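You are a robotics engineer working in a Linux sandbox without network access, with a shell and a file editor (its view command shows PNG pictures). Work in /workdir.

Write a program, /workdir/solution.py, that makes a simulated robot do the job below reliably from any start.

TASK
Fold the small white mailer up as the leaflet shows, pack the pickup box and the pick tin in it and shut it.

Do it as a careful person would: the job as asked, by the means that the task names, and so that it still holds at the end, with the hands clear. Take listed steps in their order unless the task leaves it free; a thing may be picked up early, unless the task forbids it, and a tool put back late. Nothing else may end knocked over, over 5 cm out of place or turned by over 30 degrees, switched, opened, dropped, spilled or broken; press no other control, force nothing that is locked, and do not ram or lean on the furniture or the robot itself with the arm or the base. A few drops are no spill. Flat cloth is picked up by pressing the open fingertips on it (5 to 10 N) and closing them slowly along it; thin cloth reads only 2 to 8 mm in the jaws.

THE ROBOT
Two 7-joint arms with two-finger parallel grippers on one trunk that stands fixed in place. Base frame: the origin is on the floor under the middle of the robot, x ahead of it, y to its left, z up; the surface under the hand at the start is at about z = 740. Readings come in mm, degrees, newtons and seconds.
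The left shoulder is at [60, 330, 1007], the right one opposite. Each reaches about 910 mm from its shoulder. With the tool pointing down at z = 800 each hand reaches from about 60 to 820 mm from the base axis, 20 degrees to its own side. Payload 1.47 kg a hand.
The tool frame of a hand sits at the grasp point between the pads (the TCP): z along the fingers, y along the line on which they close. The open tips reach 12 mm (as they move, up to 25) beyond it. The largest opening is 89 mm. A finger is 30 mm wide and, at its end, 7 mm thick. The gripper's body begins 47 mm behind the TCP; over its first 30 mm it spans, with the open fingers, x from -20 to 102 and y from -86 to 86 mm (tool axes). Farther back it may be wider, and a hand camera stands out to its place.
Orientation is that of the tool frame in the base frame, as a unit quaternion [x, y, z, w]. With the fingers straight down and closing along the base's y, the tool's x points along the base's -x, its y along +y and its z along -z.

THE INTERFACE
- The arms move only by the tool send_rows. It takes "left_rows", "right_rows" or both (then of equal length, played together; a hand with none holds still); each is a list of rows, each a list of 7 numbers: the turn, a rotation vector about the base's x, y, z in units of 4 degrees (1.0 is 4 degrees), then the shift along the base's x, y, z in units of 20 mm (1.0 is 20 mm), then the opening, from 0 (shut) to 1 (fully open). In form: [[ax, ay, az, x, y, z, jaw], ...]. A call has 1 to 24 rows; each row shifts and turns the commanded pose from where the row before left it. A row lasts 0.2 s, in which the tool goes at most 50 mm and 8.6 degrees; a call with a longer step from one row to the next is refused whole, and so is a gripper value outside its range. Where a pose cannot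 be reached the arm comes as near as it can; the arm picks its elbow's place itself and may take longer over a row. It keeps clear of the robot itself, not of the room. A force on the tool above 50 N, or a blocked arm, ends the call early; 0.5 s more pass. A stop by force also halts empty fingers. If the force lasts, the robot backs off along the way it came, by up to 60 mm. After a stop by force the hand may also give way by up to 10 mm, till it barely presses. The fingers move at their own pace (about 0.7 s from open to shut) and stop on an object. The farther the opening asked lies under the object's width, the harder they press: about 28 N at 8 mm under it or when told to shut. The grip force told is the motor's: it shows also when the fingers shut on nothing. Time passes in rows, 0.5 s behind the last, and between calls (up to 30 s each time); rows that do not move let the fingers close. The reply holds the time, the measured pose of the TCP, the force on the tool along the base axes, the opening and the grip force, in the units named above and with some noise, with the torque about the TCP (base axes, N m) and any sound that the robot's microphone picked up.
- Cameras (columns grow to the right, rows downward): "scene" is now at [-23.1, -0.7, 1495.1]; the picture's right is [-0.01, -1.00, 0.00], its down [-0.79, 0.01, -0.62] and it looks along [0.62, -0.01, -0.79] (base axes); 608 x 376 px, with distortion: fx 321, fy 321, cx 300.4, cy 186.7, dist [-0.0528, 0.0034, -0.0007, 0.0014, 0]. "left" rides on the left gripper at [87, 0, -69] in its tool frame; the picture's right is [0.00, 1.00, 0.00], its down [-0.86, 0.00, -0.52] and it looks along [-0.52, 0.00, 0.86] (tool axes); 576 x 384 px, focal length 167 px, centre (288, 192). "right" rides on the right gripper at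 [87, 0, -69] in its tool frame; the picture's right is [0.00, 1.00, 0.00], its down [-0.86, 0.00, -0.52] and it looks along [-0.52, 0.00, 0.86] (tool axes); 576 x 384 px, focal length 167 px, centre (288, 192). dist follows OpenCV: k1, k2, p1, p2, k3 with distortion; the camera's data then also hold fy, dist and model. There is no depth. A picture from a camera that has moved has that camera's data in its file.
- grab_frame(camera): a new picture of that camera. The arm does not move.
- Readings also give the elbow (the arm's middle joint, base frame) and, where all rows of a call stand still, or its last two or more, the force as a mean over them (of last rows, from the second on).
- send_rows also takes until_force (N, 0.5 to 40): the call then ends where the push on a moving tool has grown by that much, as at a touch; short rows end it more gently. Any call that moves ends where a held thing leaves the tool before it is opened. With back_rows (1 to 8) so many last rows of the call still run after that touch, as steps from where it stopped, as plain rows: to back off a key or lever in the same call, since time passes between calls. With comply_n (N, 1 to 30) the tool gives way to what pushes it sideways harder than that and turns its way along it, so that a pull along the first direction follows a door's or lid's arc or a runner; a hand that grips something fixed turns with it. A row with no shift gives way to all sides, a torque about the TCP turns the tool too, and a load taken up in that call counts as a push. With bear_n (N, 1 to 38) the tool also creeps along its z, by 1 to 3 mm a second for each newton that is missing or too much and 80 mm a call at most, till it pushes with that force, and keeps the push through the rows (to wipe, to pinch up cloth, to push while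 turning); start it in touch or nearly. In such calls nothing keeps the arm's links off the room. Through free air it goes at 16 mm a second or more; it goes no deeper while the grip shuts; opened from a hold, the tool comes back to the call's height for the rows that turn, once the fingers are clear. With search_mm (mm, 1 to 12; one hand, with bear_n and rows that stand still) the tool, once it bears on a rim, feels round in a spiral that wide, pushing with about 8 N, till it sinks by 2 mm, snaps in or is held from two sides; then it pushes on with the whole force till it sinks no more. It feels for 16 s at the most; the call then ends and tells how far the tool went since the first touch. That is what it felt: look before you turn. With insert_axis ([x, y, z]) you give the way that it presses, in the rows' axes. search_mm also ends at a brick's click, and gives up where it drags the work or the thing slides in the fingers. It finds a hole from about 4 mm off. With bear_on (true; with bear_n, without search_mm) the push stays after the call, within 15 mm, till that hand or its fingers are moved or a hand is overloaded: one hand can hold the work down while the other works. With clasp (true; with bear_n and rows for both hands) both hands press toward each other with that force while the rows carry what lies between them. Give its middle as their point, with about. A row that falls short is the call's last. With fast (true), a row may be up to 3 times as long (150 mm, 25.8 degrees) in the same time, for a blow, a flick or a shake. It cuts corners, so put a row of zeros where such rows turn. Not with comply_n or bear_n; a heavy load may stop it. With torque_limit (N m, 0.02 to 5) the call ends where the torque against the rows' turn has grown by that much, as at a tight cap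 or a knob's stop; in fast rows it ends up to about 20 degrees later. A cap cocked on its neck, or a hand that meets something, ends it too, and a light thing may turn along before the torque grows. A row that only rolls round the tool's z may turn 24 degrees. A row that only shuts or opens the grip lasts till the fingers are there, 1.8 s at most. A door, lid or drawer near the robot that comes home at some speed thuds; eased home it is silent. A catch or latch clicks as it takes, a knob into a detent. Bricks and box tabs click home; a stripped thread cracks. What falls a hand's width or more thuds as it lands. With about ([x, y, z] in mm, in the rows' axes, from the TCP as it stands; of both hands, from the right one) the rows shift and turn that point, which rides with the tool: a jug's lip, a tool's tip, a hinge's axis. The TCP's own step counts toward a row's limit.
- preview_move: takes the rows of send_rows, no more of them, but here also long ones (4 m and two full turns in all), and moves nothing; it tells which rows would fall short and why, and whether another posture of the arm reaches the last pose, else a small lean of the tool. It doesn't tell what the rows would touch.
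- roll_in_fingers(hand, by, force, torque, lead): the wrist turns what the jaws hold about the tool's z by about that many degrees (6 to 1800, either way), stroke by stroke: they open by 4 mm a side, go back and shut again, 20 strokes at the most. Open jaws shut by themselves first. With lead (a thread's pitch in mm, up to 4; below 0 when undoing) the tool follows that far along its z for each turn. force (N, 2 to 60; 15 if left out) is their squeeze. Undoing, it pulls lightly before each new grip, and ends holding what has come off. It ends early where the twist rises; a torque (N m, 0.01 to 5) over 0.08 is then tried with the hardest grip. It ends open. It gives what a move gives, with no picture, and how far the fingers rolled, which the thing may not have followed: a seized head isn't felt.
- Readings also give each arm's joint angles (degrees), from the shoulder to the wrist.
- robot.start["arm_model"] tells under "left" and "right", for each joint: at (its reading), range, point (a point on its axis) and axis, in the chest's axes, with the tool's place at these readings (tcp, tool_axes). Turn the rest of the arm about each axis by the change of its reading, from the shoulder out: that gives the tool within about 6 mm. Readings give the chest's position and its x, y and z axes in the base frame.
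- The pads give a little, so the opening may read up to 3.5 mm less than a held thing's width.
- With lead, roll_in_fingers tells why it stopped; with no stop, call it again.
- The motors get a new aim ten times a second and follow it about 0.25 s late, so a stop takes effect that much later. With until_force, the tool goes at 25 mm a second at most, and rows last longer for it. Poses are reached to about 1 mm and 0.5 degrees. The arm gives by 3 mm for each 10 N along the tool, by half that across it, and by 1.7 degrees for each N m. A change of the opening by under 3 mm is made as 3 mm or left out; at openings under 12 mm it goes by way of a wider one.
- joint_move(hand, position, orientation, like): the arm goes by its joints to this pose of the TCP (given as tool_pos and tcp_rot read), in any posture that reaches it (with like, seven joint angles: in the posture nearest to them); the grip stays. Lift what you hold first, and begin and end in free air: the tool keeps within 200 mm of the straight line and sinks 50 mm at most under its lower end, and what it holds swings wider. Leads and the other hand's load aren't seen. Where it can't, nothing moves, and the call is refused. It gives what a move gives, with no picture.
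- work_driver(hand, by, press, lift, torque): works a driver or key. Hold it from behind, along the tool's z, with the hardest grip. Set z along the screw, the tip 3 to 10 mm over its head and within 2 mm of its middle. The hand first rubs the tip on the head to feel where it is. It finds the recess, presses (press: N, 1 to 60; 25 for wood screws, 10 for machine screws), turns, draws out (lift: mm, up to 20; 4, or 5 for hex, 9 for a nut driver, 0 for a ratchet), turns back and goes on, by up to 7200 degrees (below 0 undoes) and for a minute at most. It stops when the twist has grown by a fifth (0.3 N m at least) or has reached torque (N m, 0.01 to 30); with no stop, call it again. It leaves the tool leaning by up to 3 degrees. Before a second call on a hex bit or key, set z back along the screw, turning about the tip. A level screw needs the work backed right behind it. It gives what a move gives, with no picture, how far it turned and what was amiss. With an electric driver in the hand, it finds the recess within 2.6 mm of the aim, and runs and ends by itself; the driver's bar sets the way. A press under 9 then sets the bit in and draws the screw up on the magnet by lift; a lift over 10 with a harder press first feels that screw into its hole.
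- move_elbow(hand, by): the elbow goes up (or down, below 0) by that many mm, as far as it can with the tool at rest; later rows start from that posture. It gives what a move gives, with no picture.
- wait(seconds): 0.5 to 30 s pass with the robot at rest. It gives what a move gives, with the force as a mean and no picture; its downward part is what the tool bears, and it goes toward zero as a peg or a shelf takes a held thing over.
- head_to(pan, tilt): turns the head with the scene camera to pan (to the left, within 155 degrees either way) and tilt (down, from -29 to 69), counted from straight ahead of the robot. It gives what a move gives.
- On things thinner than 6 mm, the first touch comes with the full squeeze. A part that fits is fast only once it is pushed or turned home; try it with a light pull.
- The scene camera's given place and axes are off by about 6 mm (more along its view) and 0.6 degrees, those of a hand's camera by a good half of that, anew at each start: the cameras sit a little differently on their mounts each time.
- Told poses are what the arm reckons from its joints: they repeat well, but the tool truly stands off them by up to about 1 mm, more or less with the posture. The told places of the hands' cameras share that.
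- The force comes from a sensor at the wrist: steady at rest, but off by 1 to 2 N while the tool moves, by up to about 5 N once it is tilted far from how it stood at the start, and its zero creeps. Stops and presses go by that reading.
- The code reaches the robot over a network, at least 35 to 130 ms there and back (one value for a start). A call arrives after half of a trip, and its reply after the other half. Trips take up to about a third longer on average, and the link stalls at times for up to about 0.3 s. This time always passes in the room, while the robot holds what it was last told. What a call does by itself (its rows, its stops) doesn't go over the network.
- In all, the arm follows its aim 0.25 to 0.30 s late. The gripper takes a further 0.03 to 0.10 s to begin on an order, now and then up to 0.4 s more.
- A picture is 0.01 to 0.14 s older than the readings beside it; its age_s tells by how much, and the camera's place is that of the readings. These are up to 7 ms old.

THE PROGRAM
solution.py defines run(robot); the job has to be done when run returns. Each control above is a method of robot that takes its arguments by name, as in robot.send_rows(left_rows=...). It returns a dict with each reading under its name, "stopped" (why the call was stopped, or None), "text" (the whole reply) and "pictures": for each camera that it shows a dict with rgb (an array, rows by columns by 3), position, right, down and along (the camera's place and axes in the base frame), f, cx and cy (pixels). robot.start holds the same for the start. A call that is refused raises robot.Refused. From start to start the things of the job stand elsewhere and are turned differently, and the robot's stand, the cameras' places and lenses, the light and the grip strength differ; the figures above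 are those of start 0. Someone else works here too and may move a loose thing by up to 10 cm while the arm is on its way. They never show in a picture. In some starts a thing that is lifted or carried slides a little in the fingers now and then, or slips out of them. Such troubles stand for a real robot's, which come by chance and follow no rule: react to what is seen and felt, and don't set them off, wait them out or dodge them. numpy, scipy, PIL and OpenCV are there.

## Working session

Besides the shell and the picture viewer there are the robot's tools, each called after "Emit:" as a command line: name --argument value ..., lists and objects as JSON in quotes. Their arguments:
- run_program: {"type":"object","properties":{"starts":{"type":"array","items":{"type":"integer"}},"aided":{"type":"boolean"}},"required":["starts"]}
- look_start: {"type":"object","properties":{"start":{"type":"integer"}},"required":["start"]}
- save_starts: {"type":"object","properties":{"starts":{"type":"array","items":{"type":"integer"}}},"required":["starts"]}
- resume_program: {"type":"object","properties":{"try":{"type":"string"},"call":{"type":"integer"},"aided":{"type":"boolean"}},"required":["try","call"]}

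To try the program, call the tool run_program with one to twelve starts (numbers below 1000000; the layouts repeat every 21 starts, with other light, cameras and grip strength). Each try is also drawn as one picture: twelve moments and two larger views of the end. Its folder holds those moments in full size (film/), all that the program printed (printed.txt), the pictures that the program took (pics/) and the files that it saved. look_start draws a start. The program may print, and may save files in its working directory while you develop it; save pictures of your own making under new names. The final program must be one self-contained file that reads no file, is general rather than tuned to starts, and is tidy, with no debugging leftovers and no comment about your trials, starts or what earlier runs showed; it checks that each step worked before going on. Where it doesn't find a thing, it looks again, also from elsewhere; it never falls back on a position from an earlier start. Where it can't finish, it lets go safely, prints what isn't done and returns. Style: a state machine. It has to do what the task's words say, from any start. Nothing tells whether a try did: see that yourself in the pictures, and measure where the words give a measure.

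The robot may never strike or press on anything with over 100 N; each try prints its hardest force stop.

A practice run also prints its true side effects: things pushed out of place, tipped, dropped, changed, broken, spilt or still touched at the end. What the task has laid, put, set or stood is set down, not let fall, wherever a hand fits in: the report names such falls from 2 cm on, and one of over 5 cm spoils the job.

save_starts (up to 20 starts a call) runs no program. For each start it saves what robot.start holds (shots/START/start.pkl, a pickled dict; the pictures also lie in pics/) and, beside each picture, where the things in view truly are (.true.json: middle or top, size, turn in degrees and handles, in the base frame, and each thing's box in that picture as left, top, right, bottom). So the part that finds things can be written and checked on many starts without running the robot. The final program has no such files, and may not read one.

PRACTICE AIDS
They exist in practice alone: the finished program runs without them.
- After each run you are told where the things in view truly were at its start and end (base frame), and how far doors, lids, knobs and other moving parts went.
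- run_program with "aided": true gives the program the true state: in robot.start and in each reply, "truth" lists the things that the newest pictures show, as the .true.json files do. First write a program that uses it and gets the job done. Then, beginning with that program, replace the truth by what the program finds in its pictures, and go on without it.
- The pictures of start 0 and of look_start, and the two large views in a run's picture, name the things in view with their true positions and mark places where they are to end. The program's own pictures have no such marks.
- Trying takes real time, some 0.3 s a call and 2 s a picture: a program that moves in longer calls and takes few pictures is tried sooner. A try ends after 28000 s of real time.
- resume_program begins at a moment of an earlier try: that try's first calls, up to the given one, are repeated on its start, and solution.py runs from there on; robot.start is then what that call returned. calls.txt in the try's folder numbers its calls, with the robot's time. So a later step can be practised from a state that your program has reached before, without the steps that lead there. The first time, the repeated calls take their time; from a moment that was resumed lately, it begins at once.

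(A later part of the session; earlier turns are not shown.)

```bash
cd /workdir && sed -n 400,800p src/p5_job.py
```

```text
        return Way(self.mailer.to_local(place.to_base(way.tip)), turn(Z, place.yaw - self.mailer.yaw) @ way.rot)

    def hold_for_back_wall(self):
        """The left hand holds the base down, leaning clear of the lid. False if an item had to be moved first."""
        arms, rot = self.arms, upright(Y, -X, 37)
        for hand in HANDS:
            self.park(hand, hand * (self.mailer.yaw + 90))
        arms.move({LEFT: [Way((-60, 60, 150), upright(Y), 0)], RIGHT: [Way((270, -40, 170), upright(Y), 0)]})
        if self.make_room(self.locate(*HANDS)):
            return False
        arms.go(LEFT, Way((-40, 0, 110), rot, 0))
        arms.hold_down(LEFT, (-20, 0, CARD), rot, 18, (3, 0))
        self.confirm(RIGHT)
        return True

    def prise_flap(self):
        """Lifts the blank's far edge by a pad's friction on it, so that it stays a little off the table."""
        arms = self.arms

        def pad(clear, z, step):
            return behind((270 + clear, 0, z), X, 6, 70, step=step)

        arms.go(RIGHT, pad(12, 40, 40), pad(12, 9, 15))
        zero = arms.force(RIGHT)
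        arms.go(RIGHT, pad(9, 3, 6), pad(9, -1, 1.5))
        arms.push(RIGHT, -3 * Z, zero, np.array([Z]))
        arms.shift(RIGHT, -9 * X - arms.give(RIGHT, 4 * X), step=4)
        arms.push(RIGHT, vec(-5, 0, -3), zero, np.array([X, Z]))
        require((arms.force(RIGHT) - zero)[0] > 3.4, "the finger did not find the card's edge")
        start = arms.aim(RIGHT).tip
        arms.go(RIGHT, *(Way(start + 180 * vec(cosd(a) - 1, 0, sind(a)), step=4 if a <= 5 else 10)
                         for a in (2.5, 5, 11, 17, 24, 30, 36)), Way(rows=2))
        load = arms.force(RIGHT)
        arms.go(RIGHT, pad(15, 106, 20), Way(rows=2))
        require(np.linalg.norm(load - arms.force(RIGHT)) > 0.8, "the card's edge slipped off the finger")

    def lift_lid(self):
        """Gets the jaws round the far edge and swings the lid up, which bends the back wall half way."""
        arms = self.arms
        if "back" in self.folds:
            return State.BACK_WALL
        if not self.hold_for_back_wall():
            return self.state
        self.prise_flap()

        def radial(angle, radius):
            return vec(54 + radius * cosd(angle), 0, radius * sind(angle))

        arms.go(RIGHT, behind((295, 0, 60), X, 25, 70, step=40), behind((285, 0, 6), X, 25, 70, step=20),
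                *(behind(radial(angle, 212), X, lean, 70, depth, 18)
                  for angle, depth, lean in ((4, 11, 25), (12, 20, 28), (24, 26, 33), (36, 29, 36))))
        self.pinch(RIGHT, "flap")
        self.folds.update(back=45, lid=10)
        self.loose.add("back")
        arms.go(RIGHT, *(Way(radial(angle, radius), upright(Y, X, lean), step=25) for angle, radius, lean in (
            (55, 181, 30), (70, 181, 18), (85, 181, 6), (100, 181, -4), (108, 181, -7), (95, 179, -3), (80, 178, 10),
            (62, 177, 28))))
        arms.go(RIGHT, Way(jaw=53), Way(radial(58, 235)))
        return State.BACK_WALL

    def back_wall(self):
        arms = self.arms
        if arms.force(LEFT)[2] < 8 and not self.hold_for_back_wall():
            return self.state
        arms.go(RIGHT, Way((260, 0, 150), upright(Y, X, 42), 0), Way((230, 0, 60)), behind((150, 0, 38), X, 42, step=40))
        self.crease(RIGHT, 1, 0, (60, 80, 100), (163, 170, 176))
        self.folds.update({"back": 73, "lid": -18} | {("back ear", side): -16 for side in HANDS})
        arms.move({LEFT: [Way((-30, 0, 30)), Way((-135, 0, 70), upright(Y))],
                   RIGHT: [Way(), Way((200, 0, 110)), Way((220, 0, 270), upright(Y))]})
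        return State.LIFT_FRONT

    def look_along_the_middle(self):
        self.park(LEFT, self.mailer.yaw + 90)
        self.arms.move({LEFT: [Way((-150, 28, 150), upright(Y), 0)], RIGHT: [Way((190, -20, 270), upright(Y), 0)]})
        return self.locate(*HANDS)

    def lift_front(self):
        """Tips the mailer back by its flap, so that the left hand can pinch the front wall and bend it up."""
        arms = self.arms
        if "front" in self.folds:
            return State.FRONT_WALL
        if self.make_room(self.look_along_the_middle()):
            return self.state

        def on_flap_end(tipped, clear=0):
            point = vec(89, 0, 165) + clear * vec(sind(34), 0, cosd(34))
            return Way(54 * X + turn(Y, tipped) @ point, upright(Y, X, 34 + tipped), step=15)

        def on_wall(tipped, angle, radius=38):
            crease = vec(54 - 108 * cosd(tipped), -28, 2.5 + 108 * sind(tipped))
            return Way(crease + radius * vec(-cosd(angle), 0, sind(angle)), upright(Y, -X, 90 - angle), step=15)

        arms.move({RIGHT: [on_flap_end(0, 70).but(jaw=60, step=40), on_flap_end(0)],
                   LEFT: [on_wall(23, 23, 100).but(jaw=50, step=40)]})
        self.pinch(RIGHT, "flap")
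        arms.go(RIGHT, *map(on_flap_end, (9, 18, 27)))
        arms.go(LEFT, on_wall(23, 23))
        self.pinch(LEFT, "front wall")
        arms.go(RIGHT, Way(jaw=50, rows=3), on_flap_end(27, 60), Way((240, 0, 200)), Way((220, 0, 270), upright(Y)))
        self.folds["front"] = 58
        self.loose.add("front")
        arms.go(LEFT, on_wall(15, 35), on_wall(7, 48), *(on_wall(0, angle) for angle in (60, 80, 100, 120, 100, 80, 62)))
        arms.go(LEFT, Way(jaw=40, rows=3), on_wall(0, 62, 120))
        return State.FRONT_WALL

    def front_wall(self):
        arms = self.arms
        if self.make_room(self.look_along_the_middle()):
            return self.state
        arms.go(RIGHT, Way((15, 28, 270)), Way((15, 28, 100)))
        arms.hold_down(RIGHT, (20, 28, CARD), upright(Y), 23, (-6, 0))
        self.confirm(LEFT)
        arms.go(LEFT, Way((-150, -50, 50), upright(Y, -X, 42), 0), on_end_wall(-1, -50, 30, 42, step=25))
        self.crease(LEFT, -1, -50, (45, 60, 80, 100), (163,))
        self.folds.update({"front": 80} | {("front ear", side): -28 for side in HANDS})
        arms.move({LEFT: [Way(), Way((-110, -50, 100), upright(Y), 40)],
                   RIGHT: [Way((10, 28, 60)), Way((10, 28, 270))]})
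        return State.SQUARE_UP

    def grip_front_wall(self, hand, lean):
        """Pinches the front wall from above, which also sets it upright; gives the waypoint of the grip."""
        grip = Way(vec(-54, hand * 42, 22), upright(hand * Y, hand * Y, lean))
        self.arms.go(hand, Way(grip.tip - 8 * X - 85 * grip.rot[:, 2], grip.rot, 50), Way(grip.tip - 8 * X, step=20),
                     grip.but(jaw=0, rows=3))
        require(1.5 < self.arms.width(hand) < 6, "the front wall is not in the jaws")
        self.folds["front"] = 90
        return grip

    def leave_front_wall(self, hand):
        tip, rot, *_ = self.arms.aim(hand)
        self.arms.go(hand, Way(jaw=30), Way(rows=2), Way(tip - 70 * rot[:, 2], step=25))

    def square_up(self):
        """Draws the mailer by its front wall to where it stands square before the robot."""
        arms, goal = self.arms, self.layout.square
        arms.move({LEFT: [Way((-110, 45, 150), upright(Y), 40)], RIGHT: [Way((150, -120, 270), upright(Y), 0)]})
        self.locate(*HANDS)
        grip = self.grip_front_wall(LEFT, 0)
        arms.go(LEFT, *(self.carried(grip, self.mailer.toward(goal, share)) for share in np.linspace(0, 1, 12)[1:]))
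        self.mailer = arms.frame = goal
        self.leave_front_wall(LEFT)
        return State.RIGHT_EARS

    # ---- the ears and the side walls

    def look_from_both_sides(self):
        """Locates the mailer with both hands free, after moving aside whatever is in the way."""
        for _ in range(3):
            for hand in HANDS:
                self.park(hand)
            self.arms.move({hand: [self.lookout(hand)] for hand in HANDS})
            if not self.make_room(self.locate(*HANDS)):
                break

    def ears(self, side, following):
        arms = self.arms
        self.look_from_both_sides()
        self.steady(-side)
        self.confirm(side)
        for end in (1, -1):
            arms.go(side, Way((end * 60, side * 190, 100), on_ear(side, end, 0).rot, 0),
                    Way((end * 108, side * 185, 45)), Way((end * 108, side * 124, 30)),
                    *(on_ear(side, end, angle) for angle in (0, 30, 60, 90, 120, 145, 163)))
            arms.go(side, *(on_ear(side, end, angle, 20) for angle in (145, 120, 90, 65)),
                    Way((end * 25, side * 150, 45)), Way((0, side * 170, 100)))
        arms.move({side: [self.lookout(side)], -side: [Way((0, -side * 45, 60)), Way((0, -side * 90, 130))]})
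        self.folds.update({"front": 81, "back": 73, ("front ear", side): 80, ("back ear", side): 80})
        views = self.locate(side)
        require(all(self.bare(views, {(ear, side): -10}) for ear in ("front ear", "back ear")), "an ear still stands out")
        return following

    def raise_side_wall(self, side, grip):
        """Stands the side wall up and takes its top between the open jaws; the other hand holds the front wall."""
        arms = self.arms

        def at(w, z, lean=0, step=15):
            return at_side_wall(side, w, z, lean, step)

        def arc(angle, lean, radius=85):
            return at(88.2 + radius * cosd(angle), 1.5 + radius * sind(angle), lean)

        self.locate(side)
        # Ears that stand out would jam the wall, so they are pushed in once more.
        arms.go(side, Way((0, side * 150, 25), upright(side * Y), 36), Way((0, side * 84, 25), step=15),
                Way((0, side * 150, 40)), Way((0, side * 240, 130), upright(X), 0))
        # The mailer is tipped, so that the fingers get under the wall's edge.
        pivot, tipped = vec(0, -side * 88, 0), turn(side * X, 9)
        arms.move({side: [at(235, 110, 10, 40), at(230, 24, 34, 30), at(190, 22, 34)],
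                   -side: [Way(pivot + tipped @ (grip.tip - pivot), tipped @ grip.rot)]})
        arms.move({side: [Way(), arc(15, 34), arc(30, 34), arc(45, 34), arc(60, 34), arc(75, 30), arc(90, 20, 88),
                          arc(100, 10, 92), at(62, 93)], -side: [grip.but(tip=grip.tip - 2 * Z, rows=3)]})
        arms.go(side, Way((0, side * 69, 93), upright(-X), 0))
        self.folds["outer", side] = 90
        self.loose.add(("outer", side))
        require(self.bare([self.view(NAME[side])], {("outer", side): 0}), "the side wall has not come up")
        arms.go(side, *(astride(side, 69, 93, 69 + jaw) for jaw in (12, 25, 38, 50)), astride(side, 52, 82, 102, step=10))

    def roll_inner_wall(self, side):
        """Rolls the inner wall over the ears, lets its tabs drop into their slots and presses them home."""
        arms, heard = self.arms, self.arms.clicks

        def follow(*stations, rows=1):
            arms.go(side, *(astride(side, *station).but(rows=rows) for station in stations))

        for _ in range(3):
            if ("inner", side) in self.folds:
                arms.go(side, astride(side, 60, 130, 143, 15, 40), astride(side, 60, 64, 143, 15, 15))
                follow((45, 66, 115, 15))
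            else:
                follow((45, 72, 98, 5))
            self.folds.update({("top", side): 60, ("inner", side): 60})
            follow((43, 64, 94, 15), (50, 58, 90, 17), (52, 44, 90, 15), (50, 30, 90, 10), (51, 18, 90, 3), (54, 11, 90))
            # The pads rise as they close, or their friction would jam the tabs on the floor.
            follow((62, 13, 90), (70, 15, 90), (74, 17, 90), (77, 17, 90), (80, 17, 90), rows=2)
            require(7 < arms.width(side) < 17, "the side wall is not doubled between the jaws")
            follow((76, 15, 90), (80, 15, 90), (76, 13, 90), rows=3)
            arms.go(side, astride(side, 60, 14, 100).but(rows=2), astride(side, 60, 90, 100, step=25))
            arms.go(side, Way((0, side * 80, 95), jaw=0))
            arms.hold_down(side, (0, side * 80, RIM), upright(-X), 20)
            arms.go(side, Way((0, side * 80, 66), step=6), Way((0, side * 90, 110)))
            if arms.clicks > heard:
                break
        require(arms.clicks > heard, "the tabs did not click home")
        self.folds.update({"front": 90, "back": 90} | {(name, side): 90 for name in (
            "outer", "top", "inner", "front ear", "back ear")})
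        self.loose -= {("outer", side)}

    def brace_end_walls(self):
        """The right hand drags its two ears together to their stop and eases off: both end walls then stand upright."""
        arms = self.arms

        def pads(u, z, jaw, step=40):
            return jaws_at((u, -88, z), upright(-Y), jaw, step)

        arms.go(RIGHT, self.lookout(RIGHT).but(jaw=88))
        self.locate(RIGHT)
        for _ in range(3):
            arms.go(RIGHT, pads(3, 80, 88), pads(3, 68, 88), pads(3, 49, 88, 5))
            arms.go(RIGHT, pads(2, 48, 80), pads(1, 46.5, 72), pads(0, 45, 64), pads(-1, 44, 56), Way(rows=2))
            if arms.tip(RIGHT)[2] < 49:
                arms.go(RIGHT, pads(-1, 45.5, 62).but(rows=2))
                return
            arms.go(RIGHT, pads(0, 80, 56))
        raise Setback("the end walls do not stand upright")

    def left_wall(self):
        self.look_from_both_sides()
        if ("inner", LEFT) not in self.folds:
            self.raise_side_wall(LEFT, self.grip_front_wall(RIGHT, 20))
            self.leave_front_wall(RIGHT)
        self.brace_end_walls()
        self.roll_inner_wall(LEFT)
        self.arms.go(RIGHT, Way((0, -88, 75)), Way((0, -140, 130), jaw=0))
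        return State.RIGHT_WALL

    def right_wall(self):
        self.look_from_both_sides()
        grip = self.grip_front_wall(LEFT, 20)
        if ("inner", RIGHT) not in self.folds:
            self.raise_side_wall(RIGHT, grip)
        self.roll_inner_wall(RIGHT)
        self.leave_front_wall(LEFT)
        self.folds["lid"], self.loose = -17, {"lid"}
        return State.PACK_BOX

    # ---- packing

    def pack(self, item, v):
        """Sets an item down in the mailer, lengthwise from front to back; gives the hand that did."""
        arms = self.arms
        hand = self.pick(item)
        arms.go(hand, Way((0, 0, 100), step=25), holding=True)
        arms.frame = self.mailer
        arms.go(hand, Way((0, hand * 170, 100), upright(heading(hand * -160))), Way((2, v, 100), upright(-X)),
                Way(rows=2), holding=True)
        self.locate(hand)
        arms.go(hand, Way((2, v, 78), upright(-X)), holding=True)
        self.set_down(hand, item, (2, v, CARD))
        return hand

    def packed(self, hand, item):
        """Draws the hand out and looks whether the item lies in the mailer."""
        self.arms.go(hand, Way(vec(*self.arms.aim(hand).tip[:2], 110), step=25), Way((0, 0, 130), jaw=OPEN), Way(rows=2))
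        view = self.locate(hand)[0]
        floor = view.covering(self.mailer.to_base(rectangle(-52, 52, -79, 79) + 20 * Z))
        require(view.shows_on_card(item.mark, floor), f"the {item.name} is not in the mailer")
        del self.items[item]
        self.arms.go(hand, Way((0, hand * 150, 150), jaw=0))

    def pack_box(self):
        hand = self.pack(BOX, 15)
        self.arms.go(hand, Way((2, -22, 47), jaw=0, rows=3), Way((2, -22, 9), step=15), Way((2, 15, 9), step=8),
                     Way((2, 7, 12)))
        self.packed(hand, BOX)
        return State.PACK_TIN

    def pack_tin(self):
        self.packed(self.pack(TIN, -16), TIN)
        return State.WINGS

    # ---- the lid

    def fold_wing(self, side):
        """Sweeps a wing round with the front pad and squeezes it against the lid."""
        def at(w, depth, opening, step=15):
            return beside_lid(side, 92, w, depth, opening, step=step)

        arc = [at(77.2 + 38 * cosd(a) + 1.5 * sind(a), 38 * sind(a) - 1.5 * cosd(a) - lag, 56)
               for a, lag in ((0, 8), (25, 7), (50, 7), (75, 7), (95, 3), (115, 0))]
        self.arms.go(side, at(150, -14, 20, 40), at(114, -14, 20), *arc, at(48, 33, 54), at(44, 24, 36))
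        self.arms.go(side, at(44, 17, 22).but(rows=2), at(44, 6.5, 8).but(jaw=0, rows=3))
        require(5.5 < self.arms.width(side) < 12, "the wing is not folded in the jaws")

    def leave_wing(self, side):
        """Lets the wing spring back slowly, and draws it on to a right angle."""
        self.arms.go(side, *(beside_lid(side, 92, *station) for station in (
            (46, 28, 38), (46, 45, 58), (47, 56, 70), (48, 38, 70, 40), (62, 40, 70, 40, 5), (62, 40, 70, 40),
            (54, 60, 70, 40), (150, 60, 70, 10, 30))))
        self.folds["wing", side] = 92

    def wings(self):
        arms = self.arms
        for hand in HANDS:
            self.park(hand, -90)
        arms.move({hand: [Way((0, hand * 135, 130), upright(-hand * Y), 0)] for hand in HANDS})
        self.locate(*HANDS)
        tilt = 90 - self.folds["lid"]
        arms.move({LEFT: [beside_lid(LEFT, tilt, 170, 20, 40, step=40)],
                   RIGHT: [beside_lid(RIGHT, 92, 190, -14, 20, step=40)]})

        def pinch(angle):
            return beside_lid(LEFT, angle, 62, 1.5, 3, step=40).but(jaw=0)

        arms.go(LEFT, beside_lid(LEFT, tilt, 62, 20, 40, step=30), pinch(tilt).but(rows=3))
        require(1.5 < arms.width(LEFT) < 5.5, "the lid is not in the jaws")

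        # The lid is stood upright, and the mailer is drawn to where the left hand can reach over it.
        goal = Place(min(self.mailer.x, max(self.edge + 62, 480)), float(np.clip(self.mailer.y, 10, 40)))
        arms.move({LEFT: [pinch((tilt + 92) / 2), pinch(92), self.carried(pinch(92), goal).but(step=15)],
                   RIGHT: [Way(), Way(), self.carried(arms.aim(RIGHT), goal)]})
        self.mailer = arms.frame = goal
        self.folds["lid"] = -2
        self.fold_wing(RIGHT)
        arms.go(LEFT, beside_lid(LEFT, 92, 62, 20, 40), beside_lid(LEFT, 92, 150, 20, 40, step=40))
        self.fold_wing(LEFT)
        self.leave_wing(LEFT)
        return State.SHUT_LID

    def shut_lid(self):
        arms = self.arms

        def rear_pad(fold, clear, slope, step=15):
            point = on_flap(92, fold, 37, clear)
            return spanning(point, point - 40 * backward(slope), step)

        def front_pad(fold, clear, slope):
            point = on_flap(92, fold, 33, clear)
            return spanning(point + 50 * backward(slope), point, 15)

        def on_top(tilt, slope, step=6):
            point = on_lid(tilt, 78, 0, -1.5)
            return spanning(point, point - 36 * backward(slope), step)

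        # While the right hand keeps the lid up, the left creases the flap and takes it over.
        first = rear_pad(0, 20, 0, 40)
        arms.go(LEFT, Way(first.tip + (-40, 170, 0)), first.but(tip=first.tip + 120 * Y), first,
                *(rear_pad(*station) for station in ((0, 3, 0), (15, 0, 0), (30, 0, 0), (50, 0, 0), (70, 0, 0),
                                                     (85, 0, -8), (104, 0, -15))))
        arms.go(LEFT, rear_pad(75, 0, 0), rear_pad(50, 5, 5), rear_pad(40, 14, 8))
        arms.go(LEFT, front_pad(45, 12, 8), front_pad(60, 4, 8), front_pad(80, 0, 8), front_pad(95, 0, 8),
                over_crease(92, 108))
        self.leave_wing(RIGHT)

        # The right hand backs the mailer up as the left brings the lid down and the flap in behind the front wall.
        stop = against(vec(55.5, 0, 38), X, tool(vec(-0.55, 1.1, -1), X))
        arms.go(RIGHT, stop.but(tip=stop.tip + (30, -150, 60)), Way(stop.tip + 20 * X), Way(stop.tip + 2 * X, step=10))
        arms.go(LEFT, *(over_crease(*station) for station in ((80, 110), (65, 110), (50, 113), (40, 115), (32, 116),
                                                              (26, 116), (21, 115))))
        arms.go(LEFT, on_top(16, -27), on_top(10, -13), on_top(4, 4), on_top(0, 12), on_top(-4, 12).but(rows=3))
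        arms.go(LEFT, on_top(10, 12), on_top(40, 12, 20), Way((0, 150, 170), upright(-Y)))
        arms.go(RIGHT, Way(stop.tip + (20, -40, 20)), Way(stop.tip + (10, -170, 100)))
        self.folds.update(lid=90, flap=90)
        for hand in HANDS:
            self.park(hand)
        arms.move({hand: [self.lookout(hand)] for hand in HANDS})
        require(self.bare(self.locate(*HANDS), {"lid": 50, "flap": 30}), "the lid sprang open")
        for hand in HANDS:
            self.park(hand)
        return State.DONE


def run(robot):
    Job(robot).run()
```

```bash
cd /workdir && cat lg.py an.py vf.py fr.py build.py; ls; ls runs 2>/dev/null | tail; cat overlay.py
```

```text
"""lg.py RUN [from_call [to_call]] [-v] : condensed log"""
import sys,glob,re
a=[x for x in sys.argv[1:] if x!='-v']; verbose='-v' in sys.argv
for d in sorted(glob.glob(f'/workdir/runs/{a[0]}'+('' if 'start' in a[0] else '*'))):
    print('#####',d.split('/')[-1]); lo=a[1] if len(a)>1 else '0'; hi=a[2] if len(a)>2 else '9999'; n=0; on=False
    for l in open(d+'/log.txt'):
        l=l.rstrip(); m=re.match(r'(\d+) [\d.]+ ',l)
        if m: n=int(m[1])
        if not on and (n>=int(lo) if lo.isdigit() else l.startswith('===== '+lo)): on=True
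        elif on and (n>int(hi) if hi.isdigit() else l.startswith('===== '+hi)): print(l[:200]); break
        if not on: continue
        l=re.sub(r'^(\d+) [\d.]+ ',r'\1 ',l); l=re.sub(r'locate:\d+>','',l); l=re.sub(r'(-?\d+\.\d)(?=[, ])',lambda m:'%.0f'%float(m[1]) if 'err' not in l and 'w'+m[1] not in l else m[1],l)
        l=l.replace(',741,',',').replace(' w0.0','').replace('(the readings are from after the stop)','').replace('the force on the tool changed by as much as was asked; the commanded pose now lies on the row\'s li','touch')
        if not verbose:
            if m and l.endswith('#') : continue
            if l.startswith('   fit'):
                if ' 34 ' in l: print('   fit',l[-4:],end='')
                continue
            l=re.sub(r'\|[lr] \S+ (F\S+)( w\S+)?',r'|h\1',l)
        print(l[:200])
"""an.py RUN a b keys: log lines with exact angles"""
exec(open('/workdir/fr.py').read())
import re
S={'F':'front wall','B':'back wall','L':'lid','T':'tuck flap'}
for s in ('left','right'):
    for n,k in (('front ear','fe'),('back ear','be'),('lid wing','w'),('outer wall','o'),('wall top','t'),('inner wall','i')): S[s[0]+k]=f'{s} {n}'
R=recs(sys.argv[1]); d=sorted(glob.glob(f'/workdir/runs/{sys.argv[1]}'+('' if 'start' in sys.argv[1] else '*')))[0]
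for l in open(d+'/log.txt'):
    m=re.match(r'(\d+) [\d.]+ \S* (.*?)#',l)
    if not m or not int(sys.argv[2])<=int(m[1])<=int(sys.argv[3]): continue
    r=R[int(m[1])][2]; T={t['name'].replace('small white mailer ',''):t.get('now') for t in r.get('truth') or []}
    print(m[1],m[2].strip(),'#',' '.join(f'{k}={T.get(S[k])}' for k in sys.argv[4:]),'g%.0f/%.0f'%(r.get('left_grip_force',0),r.get('right_grip_force',0)),'CLICK'*('click' in r['text']))
"""vf.py RUN n n ... [t]: draw frames with the model at the true place (t: with true folds)"""
exec(open('/workdir/fr.py').read())
K={'F':'front','B':'back','L':'lid','T':'flap'}
for c,s in (('l',1),('r',-1)):
    K.update({c+'fe':('front ear',s),c+'be':('back ear',s),c+'w':('wing',s),c+'o':('outer',s),c+'t':('top',s),c+'i':('inner',s)})
def tf(r): return {K[k]:v for k,v in r['A'].items()}
if __name__=='__main__':
    ims=[]; F=None
    for a in sys.argv[1:]:
        if a=='t': continue
        if a[0]=='0' and len(a)>=3: F=frames(a); continue
        r=F[int(a)]; v=view(r)
        ims.append(draw(v,mailer_faces(tf(r) if 't' in sys.argv else r['folds'],r['loose']),CARD_TINT,true(r),sc=1.6))
    grid(ims,2)
"""helpers to replay saved frames offline"""
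import sys,glob,pickle
exec(''.join(open(f).read() for f in sorted(glob.glob('/workdir/src/p*.py'))))
np.set_printoptions(precision=1,suppress=True,linewidth=200)
def frames(run):
    out={}
    for d in sorted(glob.glob(f'/workdir/runs/{run}'+('' if 'start' in run else '*'))):
        f=open(d+'/frames.pkl','rb')
        while True:
            try: r=pickle.load(f); out[r['n']]=r
            except EOFError: break
        return out
def view(r): return View(r['camera'],r['pic'],dict(r['mounts']),r['edge'])
def true(r,name='small white mailer'):
    v=r['T'][name]; return Place(v[0],v[1],v[3])
def draw(v,faces,tint,place,sc=2,crop=None,span=3,flip=True):
    im=cv2.resize(v.picture['rgb'][...,::-1],None,fx=sc,fy=sc,interpolation=cv2.INTER_CUBIC)
    pts,n=v.outline(faces,place)
    px=v.project(place.to_base(pts)) if len(pts) else np.zeros((0,2))
    f=v.edges(px,n,tint,span) if len(pts) else []
    for p,k,e in zip(px,n,f):
        q=tuple(((p+.5)*sc).astype(int))
        cv2.circle(im,q,1,(255,0,0) if np.isinf(e) else (0,0,255) if np.isnan(e) else (0,255,0) if abs(e)<1.3 else (0,255,255),-1)
    if crop:
        c=((v.project(place.to_base(vec(0,0,8))[None])[0])*sc).astype(int); im=cv2.copyMakeBorder(im,*[2000]*4,0)
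        im=im[c[1]+2000-crop:c[1]+2000+crop,c[0]+2000-crop:c[0]+2000+crop]
    return im[::-1,::-1].copy() if flip and v.camera!='scene' else im
def grid(ims,cols,path='/workdir/v/a.png'):
    h=max(i.shape[0] for i in ims); w=max(i.shape[1] for i in ims)
    ims=[cv2.copyMakeBorder(i,0,h-i.shape[0],0,w-i.shape[1],0) for i in ims]
    while len(ims)%cols: ims.append(np.zeros_like(ims[0]))
    cv2.imwrite(path,np.vstack([np.hstack(ims[i:i+cols]) for i in range(0,len(ims),cols)]))
def recs(run):
    f=open(sorted(glob.glob(f'/workdir/runs/{run}'+('' if 'start' in run else '*')))[0]+'/rec.pkl','rb'); out={}
    while True:
        try: r=pickle.load(f); out[r[0]]=r[1:]
        except EOFError: return out
"""build.py [final] [from=RUN:STATE[:call]] [stop=STATE] [sb=N] [hook=file]"""
import sys,glob,re
o=dict(a.split('=') if '=' in a else (a,1) for a in sys.argv[1:])
src=''.join(open(f).read() for f in sorted(glob.glob('/workdir/src/p*.py')))
if 'final' not in o:
    res=None
    if 'from' in o:
      res=[]
      for spec in o['from'].split(','):
        r,st,*c=spec.split(':')
        for d in glob.glob(f'/workdir/runs/{r}*'):
          for f in sorted(glob.glob(d+f'/st_{int(c[0]):03d}_{st}.b64' if c else d+f'/st_*_{st}.b64'))[:1]:
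            res.append(open(f).read()); print('resume: try',d.split('/')[-1],'call',int(re.search(r'/st_(\d+)',f)[1]))
    src+=open('/workdir/overlay.py').read()+f"\nHOOK=None\nRESUME={res!r}\nSTOP_AT={o.get('stop')!r}\nTRUTH={'truth' in o}\nMAX_SETBACKS={int(o.get('sb',0))}\n"
    if 'hook' in o: src+=open(o['hook']).read()
open(o.get('out','/workdir/solution.py'),'w').write(src)
compile(src,'solution.py','exec')
an.py
build.py
cal.py
cal2.py
cal3.py
chk.py
cmp.py
e1.py
e2.py
ed.py
ev.py
fitc.py
fr.py
geo.py
h1.py
h2.py
h3.py
h4.py
js.py
kin.py
latch.py
lg.py
lib.py
mk.py
mock.py
mont.py
ortho.py
overlay.py
pics
rec.py
runs
shots
show.py
solution.py
src
src_048
src_055
src_058
src_065
start0
t.py
t2.py
t3.py
t4.py
t5.py
tab.py
top.py
tv.py
v
vf.py
061_start1
062_start1
063_start1
064_start1
065_start10
065_start11
065_start14
065_start15
065_start3
065_start4


# ================================================================ DEVELOPMENT OVERLAY
import base64, pickle, sys, traceback, zlib
np.set_printoptions(precision=1, suppress=True, linewidth=250)
SHORT = {'front wall': 'F', 'back wall': 'B', 'lid': 'L', 'tuck flap': 'T'}
for _s in ('left', 'right'):
    for _n, _k in (('front ear', 'fe'), ('back ear', 'be'), ('lid wing', 'w'), ('outer wall', 'o'), ('wall top', 't'), ('inner wall', 'i')):
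        SHORT[f'{_s} {_n}'] = _s[0] + _k


def f3(v):
    return ','.join('%.1f' % x for x in v)


class Proxy:
    def __init__(self, robot, start, n):
        self.r, self.start, self.n, self.Refused = robot, start, n, robot.Refused
        self.T, self.A, self.job, self.fresh, self.t = {}, {}, None, set(), 0
        self.note(start)

    def log(self, *a):
        with open('log.txt', 'a') as f:
            print(*a, file=f)

    def note(self, r):
        out = []
        self.t = r.get('time_s', self.t)
        if r.get('truth'):
            self.fresh = set()
        for t in r.get('truth') or []:
            name = t['name'].replace('small white mailer ', '')
            self.fresh.add(name)
            if 'now' in t:
                k = SHORT.get(name, name)
                if abs(self.A.get(k, 0) - t['now']) > 0.7:
                    out.append('%s=%.0f' % (k, t['now']))
                    self.A[k] = t['now']
            elif name in ('small white mailer', 'pickup box', 'pick tin'):
                v = vec(*t['centre'], wrap(t['yaw'] + 90 * (name[0] == 's')), t.get('tilt', 0))
                if name not in self.T or np.abs(v - self.T[name]).max() > 0.5:
                    out.append('%s@%s' % ({'s': 'M'}.get(name[0], name[-3:]), ','.join('%.0f' % x for x in v)))
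                self.T[name] = v
        return ' '.join(out)

    def true_place(self, name='small white mailer'):
        v = self.T.get(name)
        return None if v is None else Place(v[0], v[1], v[3])

    def __getattr__(self, name):
        def call(**kw):
            where = [f'{f.name}:{f.lineno}' for f in traceback.extract_stack()[:-1] if f.name in Job.__dict__ and f.name not in ('run', 'step', 'view')]
            try:
                r = getattr(self.r, name)(**kw)
            except self.Refused as e:
                self.log('REFUSED', name, where, e)
                self.n += 1
                raise
            self.n += 1
            tr = self.note(r)
            o = [self.n, '%.1f' % self.t, '>'.join(where[-2:]), kw.get('camera') or {'send_rows': ''}.get(name, name)]
            if name != 'grab_frame' and self.job:
                fr = self.job.arms.frame
                for h in ('left', 'right'):
                    if f'{h}_rows' in kw or kw.get('hand') == h or np.linalg.norm(r[h + '_contact_force']) > 4:
                        R = Rotation.from_quat(r[h + '_tcp_rot']).as_matrix()
                        o.append('|%s %s F%s w%.1f' % (h[0].upper() if f'{h}_rows' in kw else h[0], f3(fr.to_local(r[h + '_tool_pos'] + TIP * R[:, 2])),
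                                                       f3(np.array(r[h + '_contact_force']) @ fr.axes), r[h + '_width']))
                extra = [l for l in r['text'].split('\n') if not l.startswith(('time_s', 'left_', 'right_', 'chest', 'stops so far', 'head pan', 'left joints', 'right joints'))]
                if extra:
                    tr += ' >> ' + ' | '.join(extra).replace('; the commanded pose is now the measured one', '')[:170]
            self.log(*o, '#', tr)
            with open('rec.pkl', 'ab') as f:
                pickle.dump((self.n, name, kw, {k: v for k, v in r.items() if k != 'pictures'}), f)
            if name == 'grab_frame' and self.job:
                with open('frames.pkl', 'ab') as f:
                    j = self.job
                    pickle.dump(dict(n=self.n, camera=kw['camera'], pic=r['pictures'][kw['camera']], mounts=dict(j.mounts), edge=j.edge,
                                     mailer=j.mailer and tuple(j.mailer), folds=dict(j.folds), loose=set(j.loose), T=dict(self.T), A=dict(self.A),
                                     fresh=set(self.fresh), where=where), f)
            return r
        return call


def plain(v):
    if isinstance(v, Place): return ('@P', tuple(map(float, v)))
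    if isinstance(v, Item): return ('@I', v.name)
    if isinstance(v, State): return ('@S', v.name)
    if isinstance(v, (Layout, Chart)): return ('@O', type(v).__name__, plain({k: x for k, x in v.__dict__.items() if k not in ('x', 'y', 'points', 'free')}))
    if isinstance(v, Counter): return ('@C', [(plain(k), x) for k, x in v.items()])
    if isinstance(v, dict): return ('@D', [(plain(k), plain(x)) for k, x in v.items()])
    if isinstance(v, np.ndarray): return ('@A', v.tolist(), str(v.dtype))
    if isinstance(v, (list, tuple, set)): return ('@' + type(v).__name__, [plain(x) for x in v])
    if isinstance(v, np.generic): return v.item()
    return v


def rich(v):
    if not isinstance(v, tuple): return v
    k = v[0]
    if k == '@P': return Place(*v[1])
    if k == '@I': return BOX if v[1] == BOX.name else TIN
    if k == '@S': return State[v[1]]
    if k == '@C': return Counter({rich(a): b for a, b in v[1]})
    if k == '@D': return {rich(a): rich(b) for a, b in v[1]}
    if k == '@A': return np.array(v[1], v[2])
    if k == '@O':
        o = object.__new__(globals()[v[1]])
        o.__dict__.update(rich(v[2]))
        if v[1] == 'Layout':
            o.chart = Chart((o.edge + 15, o.edge + 520), (-680, 680), 4)
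            o.free = cv2.distanceTransform(1 - o.taken, cv2.DIST_L2, 5) * o.chart.cell
        return o
    return {'@list': list, '@tuple': tuple, '@set': set}[k](rich(x) for x in v[1])


class DevJob(Job):
    def step(self):
        P = self.robot
        d = dict(n=P.n, A=P.A, T=P.T, start={k: v for k, v in P.start.items() if k not in ('pictures', 'truth')},
                 job={k: v for k, v in self.__dict__.items() if k not in ('robot', 'arms')},
                 arms={k: v for k, v in self.arms.__dict__.items() if k not in ('robot', 'chains', 'reply')},
                 reply={k: v for k, v in self.arms.reply.items() if k not in ('pictures', 'truth')})
        with open('st_%03d_%s.b64' % (P.n, self.state.name), 'w') as f:
            f.write(base64.b64encode(zlib.compress(pickle.dumps(plain(d)))).decode())
        P.log('=====', self.state.name, 'after call', P.n, ' '.join('%s=%.0f' % kv for kv in P.A.items() if abs(kv[1]) > 1))
        if self.state.name == STOP_AT or sum(self.setbacks.values()) > MAX_SETBACKS:
            print('stop before', self.state.name, 'call', P.n, 't', P.t, ' '.join('%s=%.0f' % kv for kv in P.A.items() if abs(kv[1]) > 1))
            raise SystemExit
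        try:
            if HOOK: HOOK(self)
            return super().step()
        except (Setback, P.Refused) as e:
            P.log('!!!!! SETBACK', e)
            print('call', P.n, end=' ')
            raise

    def locate(self, *a, **k):
        old = self.mailer
        P = self.robot
        try:
            r = super().locate(*a, **k)
        except Setback:
            if not TRUTH: raise
            P.log('   locate FAILED')
            r = [self.view(NAME[h]) for h in a]
        t = P.true_place()
        if t:
            e = lambda p: f3([*t.to_local(vec(p.x, p.y, TABLE))[:2], wrap(p.yaw - t.yaw)])
            P.log('   locate: err', e(self.mailer), 'before', e(old), '' if 'small white mailer' in P.fresh else '(stale)')
            if TRUTH and (t.distance(self.mailer) > 3 or abs(wrap(t.yaw - self.mailer.yaw)) > 1.5):
                self.mailer = self.arms.frame = t
                P.log('   locate REPLACED')
        return r


_fit = fit


def fit(views, faces, tint, place, *a, **k):
    r = _fit(views, faces, tint, place, *a, **k)
    with open('log.txt', 'a') as f:
        print('   fit', [v.camera for v in views], len(faces), f3(r[0]), 'share %.2f' % r[1], file=f)
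    return r


def run(robot):
    if RESUME:
        ds = [rich(pickle.loads(zlib.decompress(base64.b64decode(r)))) for r in RESUME]
        d = min(ds, key=lambda d: sum(np.abs(np.subtract(d['reply'][k], robot.start[k])).sum() for k in ('left_tool_pos', 'right_tool_pos')))
        P = Proxy(robot, d['start'], d['n'])
        P.A, P.T = d['A'], d['T']
        job = DevJob(P)
        job.__dict__.update(d['job'])
        job.arms.__dict__.update(d['arms'])
        job.arms.reply = d['reply']
    else:
        P = Proxy(robot, robot.start, 0)
        job = DevJob(P)
    P.job = job
    try:
        job.run()
    except SystemExit:
        pass
    print('end t', P.t, 'calls', P.n, ' '.join('%s=%.0f' % kv for kv in P.A.items()))
```

```bash
cd /workdir && python3 an.py 065_start3 150 215 F B lo lt li rfe rbe lfe lbe | cut -c1-220
```

```text
150 |R -52.3,-66.1,85.3 F-0.3,-0.4,-0.2 w30.0 # F=85.9 B=67.1 lo=90.4 lt=53.4 li=10.7 rfe=77.8 rbe=63.1 lfe=90.0 lbe=96.5 g0/0 
151 |R 0.8,-150.0,149.6 F-0.5,-0.3,-0.1 w88.0 # F=83.4 B=67.1 lo=90.3 lt=53.8 li=10.3 rfe=77.8 rbe=63.1 lfe=89.8 lbe=96.5 g0/0 
152 right # F=83.4 B=67.1 lo=90.3 lt=53.8 li=10.3 rfe=77.8 rbe=63.1 lfe=89.8 lbe=96.5 g0/0 
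153 |R 4.1,-86.4,40.5 F-3.2,-1.7,9.4 w89.2 # F=92.6 B=None lo=90.3 lt=54.3 li=9.5 rfe=78.8 rbe=65.0 lfe=89.8 lbe=91.3 g0/5 
154 |R 1.0,-86.5,43.2 F-0.6,-0.7,6.6 w57.6 # F=92.5 B=None lo=90.4 lt=54.5 li=9.3 rfe=77.8 rbe=65.4 lfe=89.9 lbe=89.9 g0/0 
155 |R 0.7,-86.6,43.3 F-0.1,-0.3,5.1 w64.3 # F=89.0 B=None lo=90.4 lt=54.5 li=9.3 rfe=77.6 rbe=65.1 lfe=89.9 lbe=89.9 g0/0 
156 |L -1.0,69.8,66.8 F0.4,1.2,1.4 w53.5 |r 0.7,-86.7,43.2 F-0.3,-0.6,5.1 w64.3 # F=89.1 B=None lo=90.4 lt=70.4 li=9.7 rfe=77.4 rbe=65.0 lfe=90.0 lbe=90.0 g0/1 
157 |L -1.1,70.5,10.8 F-0.3,0.6,2.5 w36.0 |r 1.0,-86.8,43.2 F-0.2,-1.1,4.8 w64.3 # F=90.6 B=86.0 lo=90.3 lt=98.7 li=52.3 rfe=79.7 rbe=67.4 lfe=89.8 lbe=89.8 g2/0 
158 |L -0.8,83.1,17.0 F0.1,0.7,-0.1 w11.2 |r 0.6,-86.8,42.7 F-0.3,-0.6,4.4 w64.3 # F=91.2 B=87.0 lo=89.8 lt=69.5 li=108.2 rfe=79.2 rbe=66.7 lfe=89.5 lbe=89.5 g5/0 
159 |L -1.2,81.4,13.8 F0.2,0.3,0.2 w13.9 |r 0.7,-86.5,42.8 F0.0,-0.1,4.5 w64.3 # F=91.1 B=87.1 lo=89.8 lt=69.7 li=108.1 rfe=79.1 rbe=66.7 lfe=89.5 lbe=89.5 g0/0 
160 |L -1.7,78.7,89.0 F0.1,0.2,-0.2 w40.0 |r 0.6,-86.5,42.8 F0.1,-0.2,4.6 w64.3 # F=91.1 B=None lo=89.8 lt=69.7 li=108.0 rfe=78.9 rbe=66.5 lfe=89.5 lbe=89.5 g0/0 
161 |L -1.4,78.1,94.4 F-0.1,0.1,0.0 w0.0 |r 0.6,-86.5,42.8 F-0.1,-0.4,4.6 w64.3 # F=91.1 B=None lo=89.8 lt=69.7 li=108.0 rfe=78.9 rbe=66.4 lfe=89.5 lbe=89.5 g22/0 
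162 |L -1.2,78.2,71.1 F-0.3,-0.0,0.0 w0.0 |r 0.6,-86.6,42.8 F-0.2,-0.4,4.6 w64.3 # F=91.1 B=None lo=89.8 lt=69.7 li=107.9 rfe=78.8 rbe=66.4 lfe=89.5 lbe=89.5 g22/0 
163 |L -1.2,78.0,63.1 F5.0,-1.0,15.4 w0.0 |r 0.5,-86.6,42.9 F0.0,-0.2,4.4 w64.3 # F=91.0 B=None lo=89.8 lt=69.8 li=107.7 rfe=78.5 rbe=66.1 lfe=89.5 lbe=89.5 g22/0 
164 |L -1.2,78.0,62.9 F1.2,-1.5,18.9 w0.0 |r 0.5,-86.5,42.9 F0.1,-0.2,4.3 w64.3 # F=91.0 B=None lo=89.8 lt=69.8 li=107.7 rfe=78.4 rbe=66.0 lfe=89.5 lbe=89.5 g22/0 
165 |L -1.3,87.9,109.1 F-0.1,0.1,-0.2 w0.0 |r 0.6,-86.6,42.8 F-0.1,-0.7,4.8 w64.8 # F=91.0 B=87.2 lo=89.7 lt=69.9 li=107.6 rfe=78.3 rbe=65.9 lfe=89.5 lbe=None g23/0 
166 |L -1.2,95.9,41.2 F0.2,0.1,0.0 w85.2 |r 0.6,-86.7,42.8 F-0.6,-0.6,4.9 w64.3 # F=91.0 B=None lo=89.7 lt=69.8 li=107.5 rfe=78.2 rbe=65.8 lfe=89.5 lbe=89.5 g0/1 
167 |L -0.6,75.6,49.8 F0.1,0.4,-0.4 w72.0 |r 0.6,-86.7,42.8 F-0.2,-0.5,4.8 w64.3 # F=91.0 B=None lo=89.7 lt=69.8 li=107.5 rfe=78.2 rbe=65.8 lfe=89.5 lbe=89.5 g0/0 
168 |L -1.0,69.4,10.3 F-0.4,1.1,0.4 w36.0 |r 0.6,-86.9,42.7 F-0.3,-0.8,4.8 w64.3 # F=91.1 B=87.5 lo=89.2 lt=69.4 li=82.2 rfe=78.1 rbe=65.6 lfe=89.5 lbe=89.4 g1/0 
169 |L -1.2,81.9,16.6 F-0.4,0.1,-0.4 w11.5 # F=91.4 B=81.7 lo=89.8 lt=69.5 li=108.3 rfe=78.0 rbe=58.5 lfe=89.5 lbe=89.8 g5/0 
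170 |L -0.6,80.0,14.0 F-0.2,-0.4,0.6 w14.4 # F=91.4 B=81.7 lo=89.5 lt=70.4 li=104.0 rfe=73.0 rbe=56.6 lfe=89.5 lbe=89.6 g0/0 
171 |L -1.0,77.7,89.6 F-0.0,0.1,0.0 w40.4 # F=91.5 B=None lo=51.8 lt=50.5 li=62.0 rfe=68.1 rbe=57.1 lfe=87.7 lbe=77.5 g0/0 
172 |L -0.7,77.6,94.8 F-0.0,0.1,0.1 w0.0 # F=91.5 B=None lo=51.7 lt=50.5 li=62.0 rfe=68.0 rbe=57.4 lfe=87.7 lbe=77.2 g21/0 
173 |L -0.7,77.2,71.3 F0.1,0.0,0.0 w0.0 # F=91.5 B=None lo=51.7 lt=50.5 li=62.0 rfe=67.9 rbe=57.6 lfe=87.7 lbe=77.2 g21/0 
174 |L -0.6,74.4,67.1 F2.7,-4.2,23.4 w0.0 # F=91.4 B=None lo=55.2 lt=35.9 li=78.3 rfe=67.7 rbe=58.0 lfe=87.8 lbe=82.2 g22/0 
175 |L -0.4,73.0,66.9 F2.8,-2.3,18.1 w0.0 # F=91.4 B=None lo=56.6 lt=35.7 li=78.4 rfe=67.7 rbe=57.8 lfe=87.9 lbe=85.9 g22/0 
176 |L -0.6,71.5,66.6 F2.1,-2.5,17.1 w0.0 # F=91.4 B=None lo=58.0 lt=35.7 li=78.3 rfe=67.7 rbe=57.8 lfe=87.9 lbe=89.3 g22/0 
177 |L -0.5,70.7,66.3 F1.8,-2.5,17.2 w0.0 # F=91.4 B=None lo=58.8 lt=35.7 li=78.3 rfe=67.6 rbe=57.8 lfe=88.0 lbe=91.4 g22/0 
178 |L -0.6,69.1,66.0 F3.8,-3.0,16.2 w0.0 # F=91.4 B=None lo=60.1 lt=35.7 li=78.2 rfe=67.6 rbe=57.7 lfe=88.0 lbe=94.8 g22/0 
179 |L -1.0,87.5,110.4 F0.1,-0.3,0.0 w0.0 # F=91.6 B=None lo=51.6 lt=43.1 li=64.1 rfe=67.6 rbe=57.3 lfe=87.8 lbe=77.2 g21/0 
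180 |L -1.0,95.9,41.4 F0.3,-0.1,0.0 w85.6 # F=91.6 B=None lo=51.6 lt=43.1 li=64.1 rfe=67.5 rbe=58.2 lfe=87.8 lbe=77.2 g0/0 
181 |L -0.8,75.6,49.7 F-0.0,0.4,-0.2 w72.5 # F=91.8 B=None lo=64.3 lt=43.1 li=64.0 rfe=67.7 rbe=58.9 lfe=88.4 lbe=79.1 g0/0 
182 |L 4.8,58.7,26.9 F-1.0,-7.0,22.9 w58.0 # F=78.5 B=73.1 lo=81.4 lt=1.9 li=106.8 rfe=70.0 rbe=59.4 lfe=87.1 lbe=117.6 g27/0 
183 |L 3.3,75.9,26.7 F-0.4,-5.0,11.9 w57.6 # F=76.8 B=73.6 lo=82.2 lt=0.9 li=107.6 rfe=44.1 rbe=48.5 lfe=87.1 lbe=119.5 g27/0 
184 |l 3.3,76.2,26.5 F0.0,-4.7,12.0 w57.6 |R 0.8,-87.6,130.0 F0.0,-0.4,-0.4 w73.6 # F=71.6 B=73.8 lo=82.4 lt=0.6 li=107.9 rfe=60.3 rbe=59.0 lfe=86.6 lbe=119.8 g27/0 
185 |L 1.8,74.0,116.3 F0.1,0.1,-0.3 w69.6 # F=71.6 B=72.1 lo=51.8 lt=21.7 li=63.9 rfe=60.4 rbe=59.2 lfe=79.8 lbe=77.2 g0/0 
186 |R 0.5,-270.1,249.1 F-0.3,-0.2,0.0 w73.6 # F=71.6 B=72.1 lo=51.8 lt=21.7 li=63.9 rfe=60.4 rbe=None lfe=79.8 lbe=77.2 g0/0 
187 joint_move |r 0.0,-269.6,249.9 F-0.3,-0.4,-0.2 w73.6 # F=71.6 B=72.1 lo=51.8 lt=21.7 li=63.9 rfe=60.4 rbe=None lfe=79.8 lbe=77.2 g0/0 
188 |L -0.4,267.3,250.2 F0.1,-0.5,-0.1 w69.6 # F=None B=None lo=51.8 lt=21.7 li=63.9 rfe=60.4 rbe=59.2 lfe=79.8 lbe=77.2 g0/0 
189 joint_move |l -0.3,270.1,250.4 F-0.2,-0.1,0.3 w69.6 # F=None B=None lo=51.8 lt=21.7 li=63.9 rfe=60.4 rbe=59.2 lfe=79.8 lbe=77.2 g0/0 
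```

```bash
cd /workdir && for s in 14 4; do echo == $s; python3 lg.py 065_start$s LEFT_WALL PACK_BOX | grep -n "=====" ; done; grep -n "=====" runs/065_start14/log.txt runs/065_start4/log.txt | cut -c1-200
```

```text
== 14
2:===== LEFT_WALL after call 151 rfe=79 T=1 L=-19 B=66 F=74 lbe=78 rbe=78 lfe=81
31:===== RIGHT_WALL after call 188 rfe=72 T=1 L=-21 B=88 F=89 lbe=90 rbe=75 lfe=90 ro=1 lo=90 li=88 lt=91
52:===== PACK_BOX after call 218 rfe=90 T=1 L=-21 B=88 F=90 lbe=90 rbe=90 lfe=90 ro=90 lo=90 rt=89 li=88 lt=91 ri=90 rw=-2
== 4
2:===== LEFT_WALL after call 154 T=1 L=-19 B=67 F=73 lbe=78 rbe=78 rfe=80 lfe=77
44:===== RIGHT_WALL after call 215 T=1 L=-22 B=91 F=90 lbe=90 rbe=71 rfe=70 lfe=90 li=86 lt=93 lo=90
80:===== RIGHT_WALL after call 277 T=1 L=-22 B=88 F=90 lbe=90 rbe=90 rfe=90 lfe=90 ro=90 li=86 lt=93 lo=90 ri=108 rt=70 rw=-2
runs/065_start14/log.txt:1:===== SURVEY after call 0 
runs/065_start14/log.txt:14:===== TURN_BLANK after call 10 
runs/065_start14/log.txt:35:===== TURN_BLANK after call 28 
runs/065_start14/log.txt:56:===== LIFT_LID after call 42 rfe=2
runs/065_start14/log.txt:85:===== BACK_WALL after call 66 rfe=2 L=10 B=40 F=1
runs/065_start14/log.txt:92:===== LIFT_FRONT after call 72 rfe=2 L=-19 B=75 F=1 lbe=-21 rbe=-21
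runs/065_start14/log.txt:108:===== FRONT_WALL after call 85 rfe=2 T=1 L=-19 B=71 F=56 lbe=-14 rbe=-16
runs/065_start14/log.txt:130:===== SQUARE_UP after call 102 rfe=-30 T=1 L=-19 B=71 F=81 lbe=-16 rbe=-16 lfe=-30
runs/065_start14/log.txt:139:===== RIGHT_EARS after call 108 rfe=-30 T=1 L=-19 B=70 F=81 lbe=-17 rbe=-16 lfe=-30
runs/065_start14/log.txt:167:===== LEFT_EARS after call 129 rfe=79 T=1 L=-19 B=70 F=78 lbe=-17 rbe=78 lfe=-30
runs/065_start14/log.txt:196:===== LEFT_WALL after call 151 rfe=79 T=1 L=-19 B=66 F=74 lbe=78 rbe=78 lfe=81
runs/065_start14/log.txt:240:===== RIGHT_WALL after call 188 rfe=72 T=1 L=-21 B=88 F=89 lbe=90 rbe=75 lfe=90 ro=1 lo=90 li=88 lt=91
runs/065_start14/log.txt:275:===== PACK_BOX after call 218 rfe=90 T=1 L=-21 B=88 F=90 lbe=90 rbe=90 lfe=90 ro=90 lo=90 rt=89 li=88 lt=91 ri=90 rw=-2
runs/065_start14/log.txt:300:===== PACK_TIN after call 238 rfe=90 T=1 L=-21 B=89 F=90 lbe=90 rbe=90 lfe=90 ro=90 lo=90 rt=89 li=88 lt=91 ri=90 rw=-2
runs/065_start14/log.txt:324:===== WINGS after call 257 rfe=90 T=1 L=-21 B=89 F=90 lbe=90 rbe=90 lfe=90 ro=90 lo=90 rt=89 li=88 lt=91 ri=90 rw=-2
runs/065_start14/log.txt:343:===== SHUT_LID after call 273 rfe=90 T=1 L=-4 B=91 F=90 lbe=90 rbe=90 lfe=90 ro=90 lo=90 rt=89 li=88 lt=91 ri=90 rw=172 lw=90
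runs/065_start4/log.txt:1:===== SURVEY after call 0 
runs/065_start4/log.txt:14:===== TURN_BLANK after call 10 
runs/065_start4/log.txt:35:===== TURN_BLANK after call 28 
runs/065_start4/log.txt:57:===== LIFT_LID after call 43 
runs/065_start4/log.txt:86:===== BACK_WALL after call 67 L=10 B=41 F=1
runs/065_start4/log.txt:93:===== LIFT_FRONT after call 73 L=-19 B=75 F=1 lbe=-23 rbe=-23
runs/065_start4/log.txt:109:===== FRONT_WALL after call 86 T=1 L=-19 B=70 F=56 lbe=-13 rbe=-17
runs/065_start4/log.txt:132:===== SQUARE_UP after call 104 T=1 L=-19 B=70 F=79 lbe=-17 rbe=-17 rfe=-28 lfe=-28
runs/065_start4/log.txt:141:===== RIGHT_EARS after call 110 T=1 L=-19 B=70 F=79 lbe=-17 rbe=-17 rfe=-28 lfe=-28
runs/065_start4/log.txt:170:===== LEFT_EARS after call 132 T=1 L=-19 B=71 F=77 lbe=-17 rbe=78 rfe=80 lfe=-28
runs/065_start4/log.txt:199:===== LEFT_WALL after call 154 T=1 L=-19 B=67 F=73 lbe=78 rbe=78 rfe=80 lfe=77
runs/065_start4/log.txt:267:===== RIGHT_WALL after call 215 T=1 L=-22 B=91 F=90 lbe=90 rbe=71 rfe=70 lfe=90 li=86 lt=93 lo=90
runs/065_start4/log.txt:335:===== RIGHT_WALL after call 277 T=1 L=-22 B=88 F=90 lbe=90 rbe=90 rfe=90 lfe=90 ro=90 li=86 lt=93 lo=90 ri=108 rt=70 rw=-2
```

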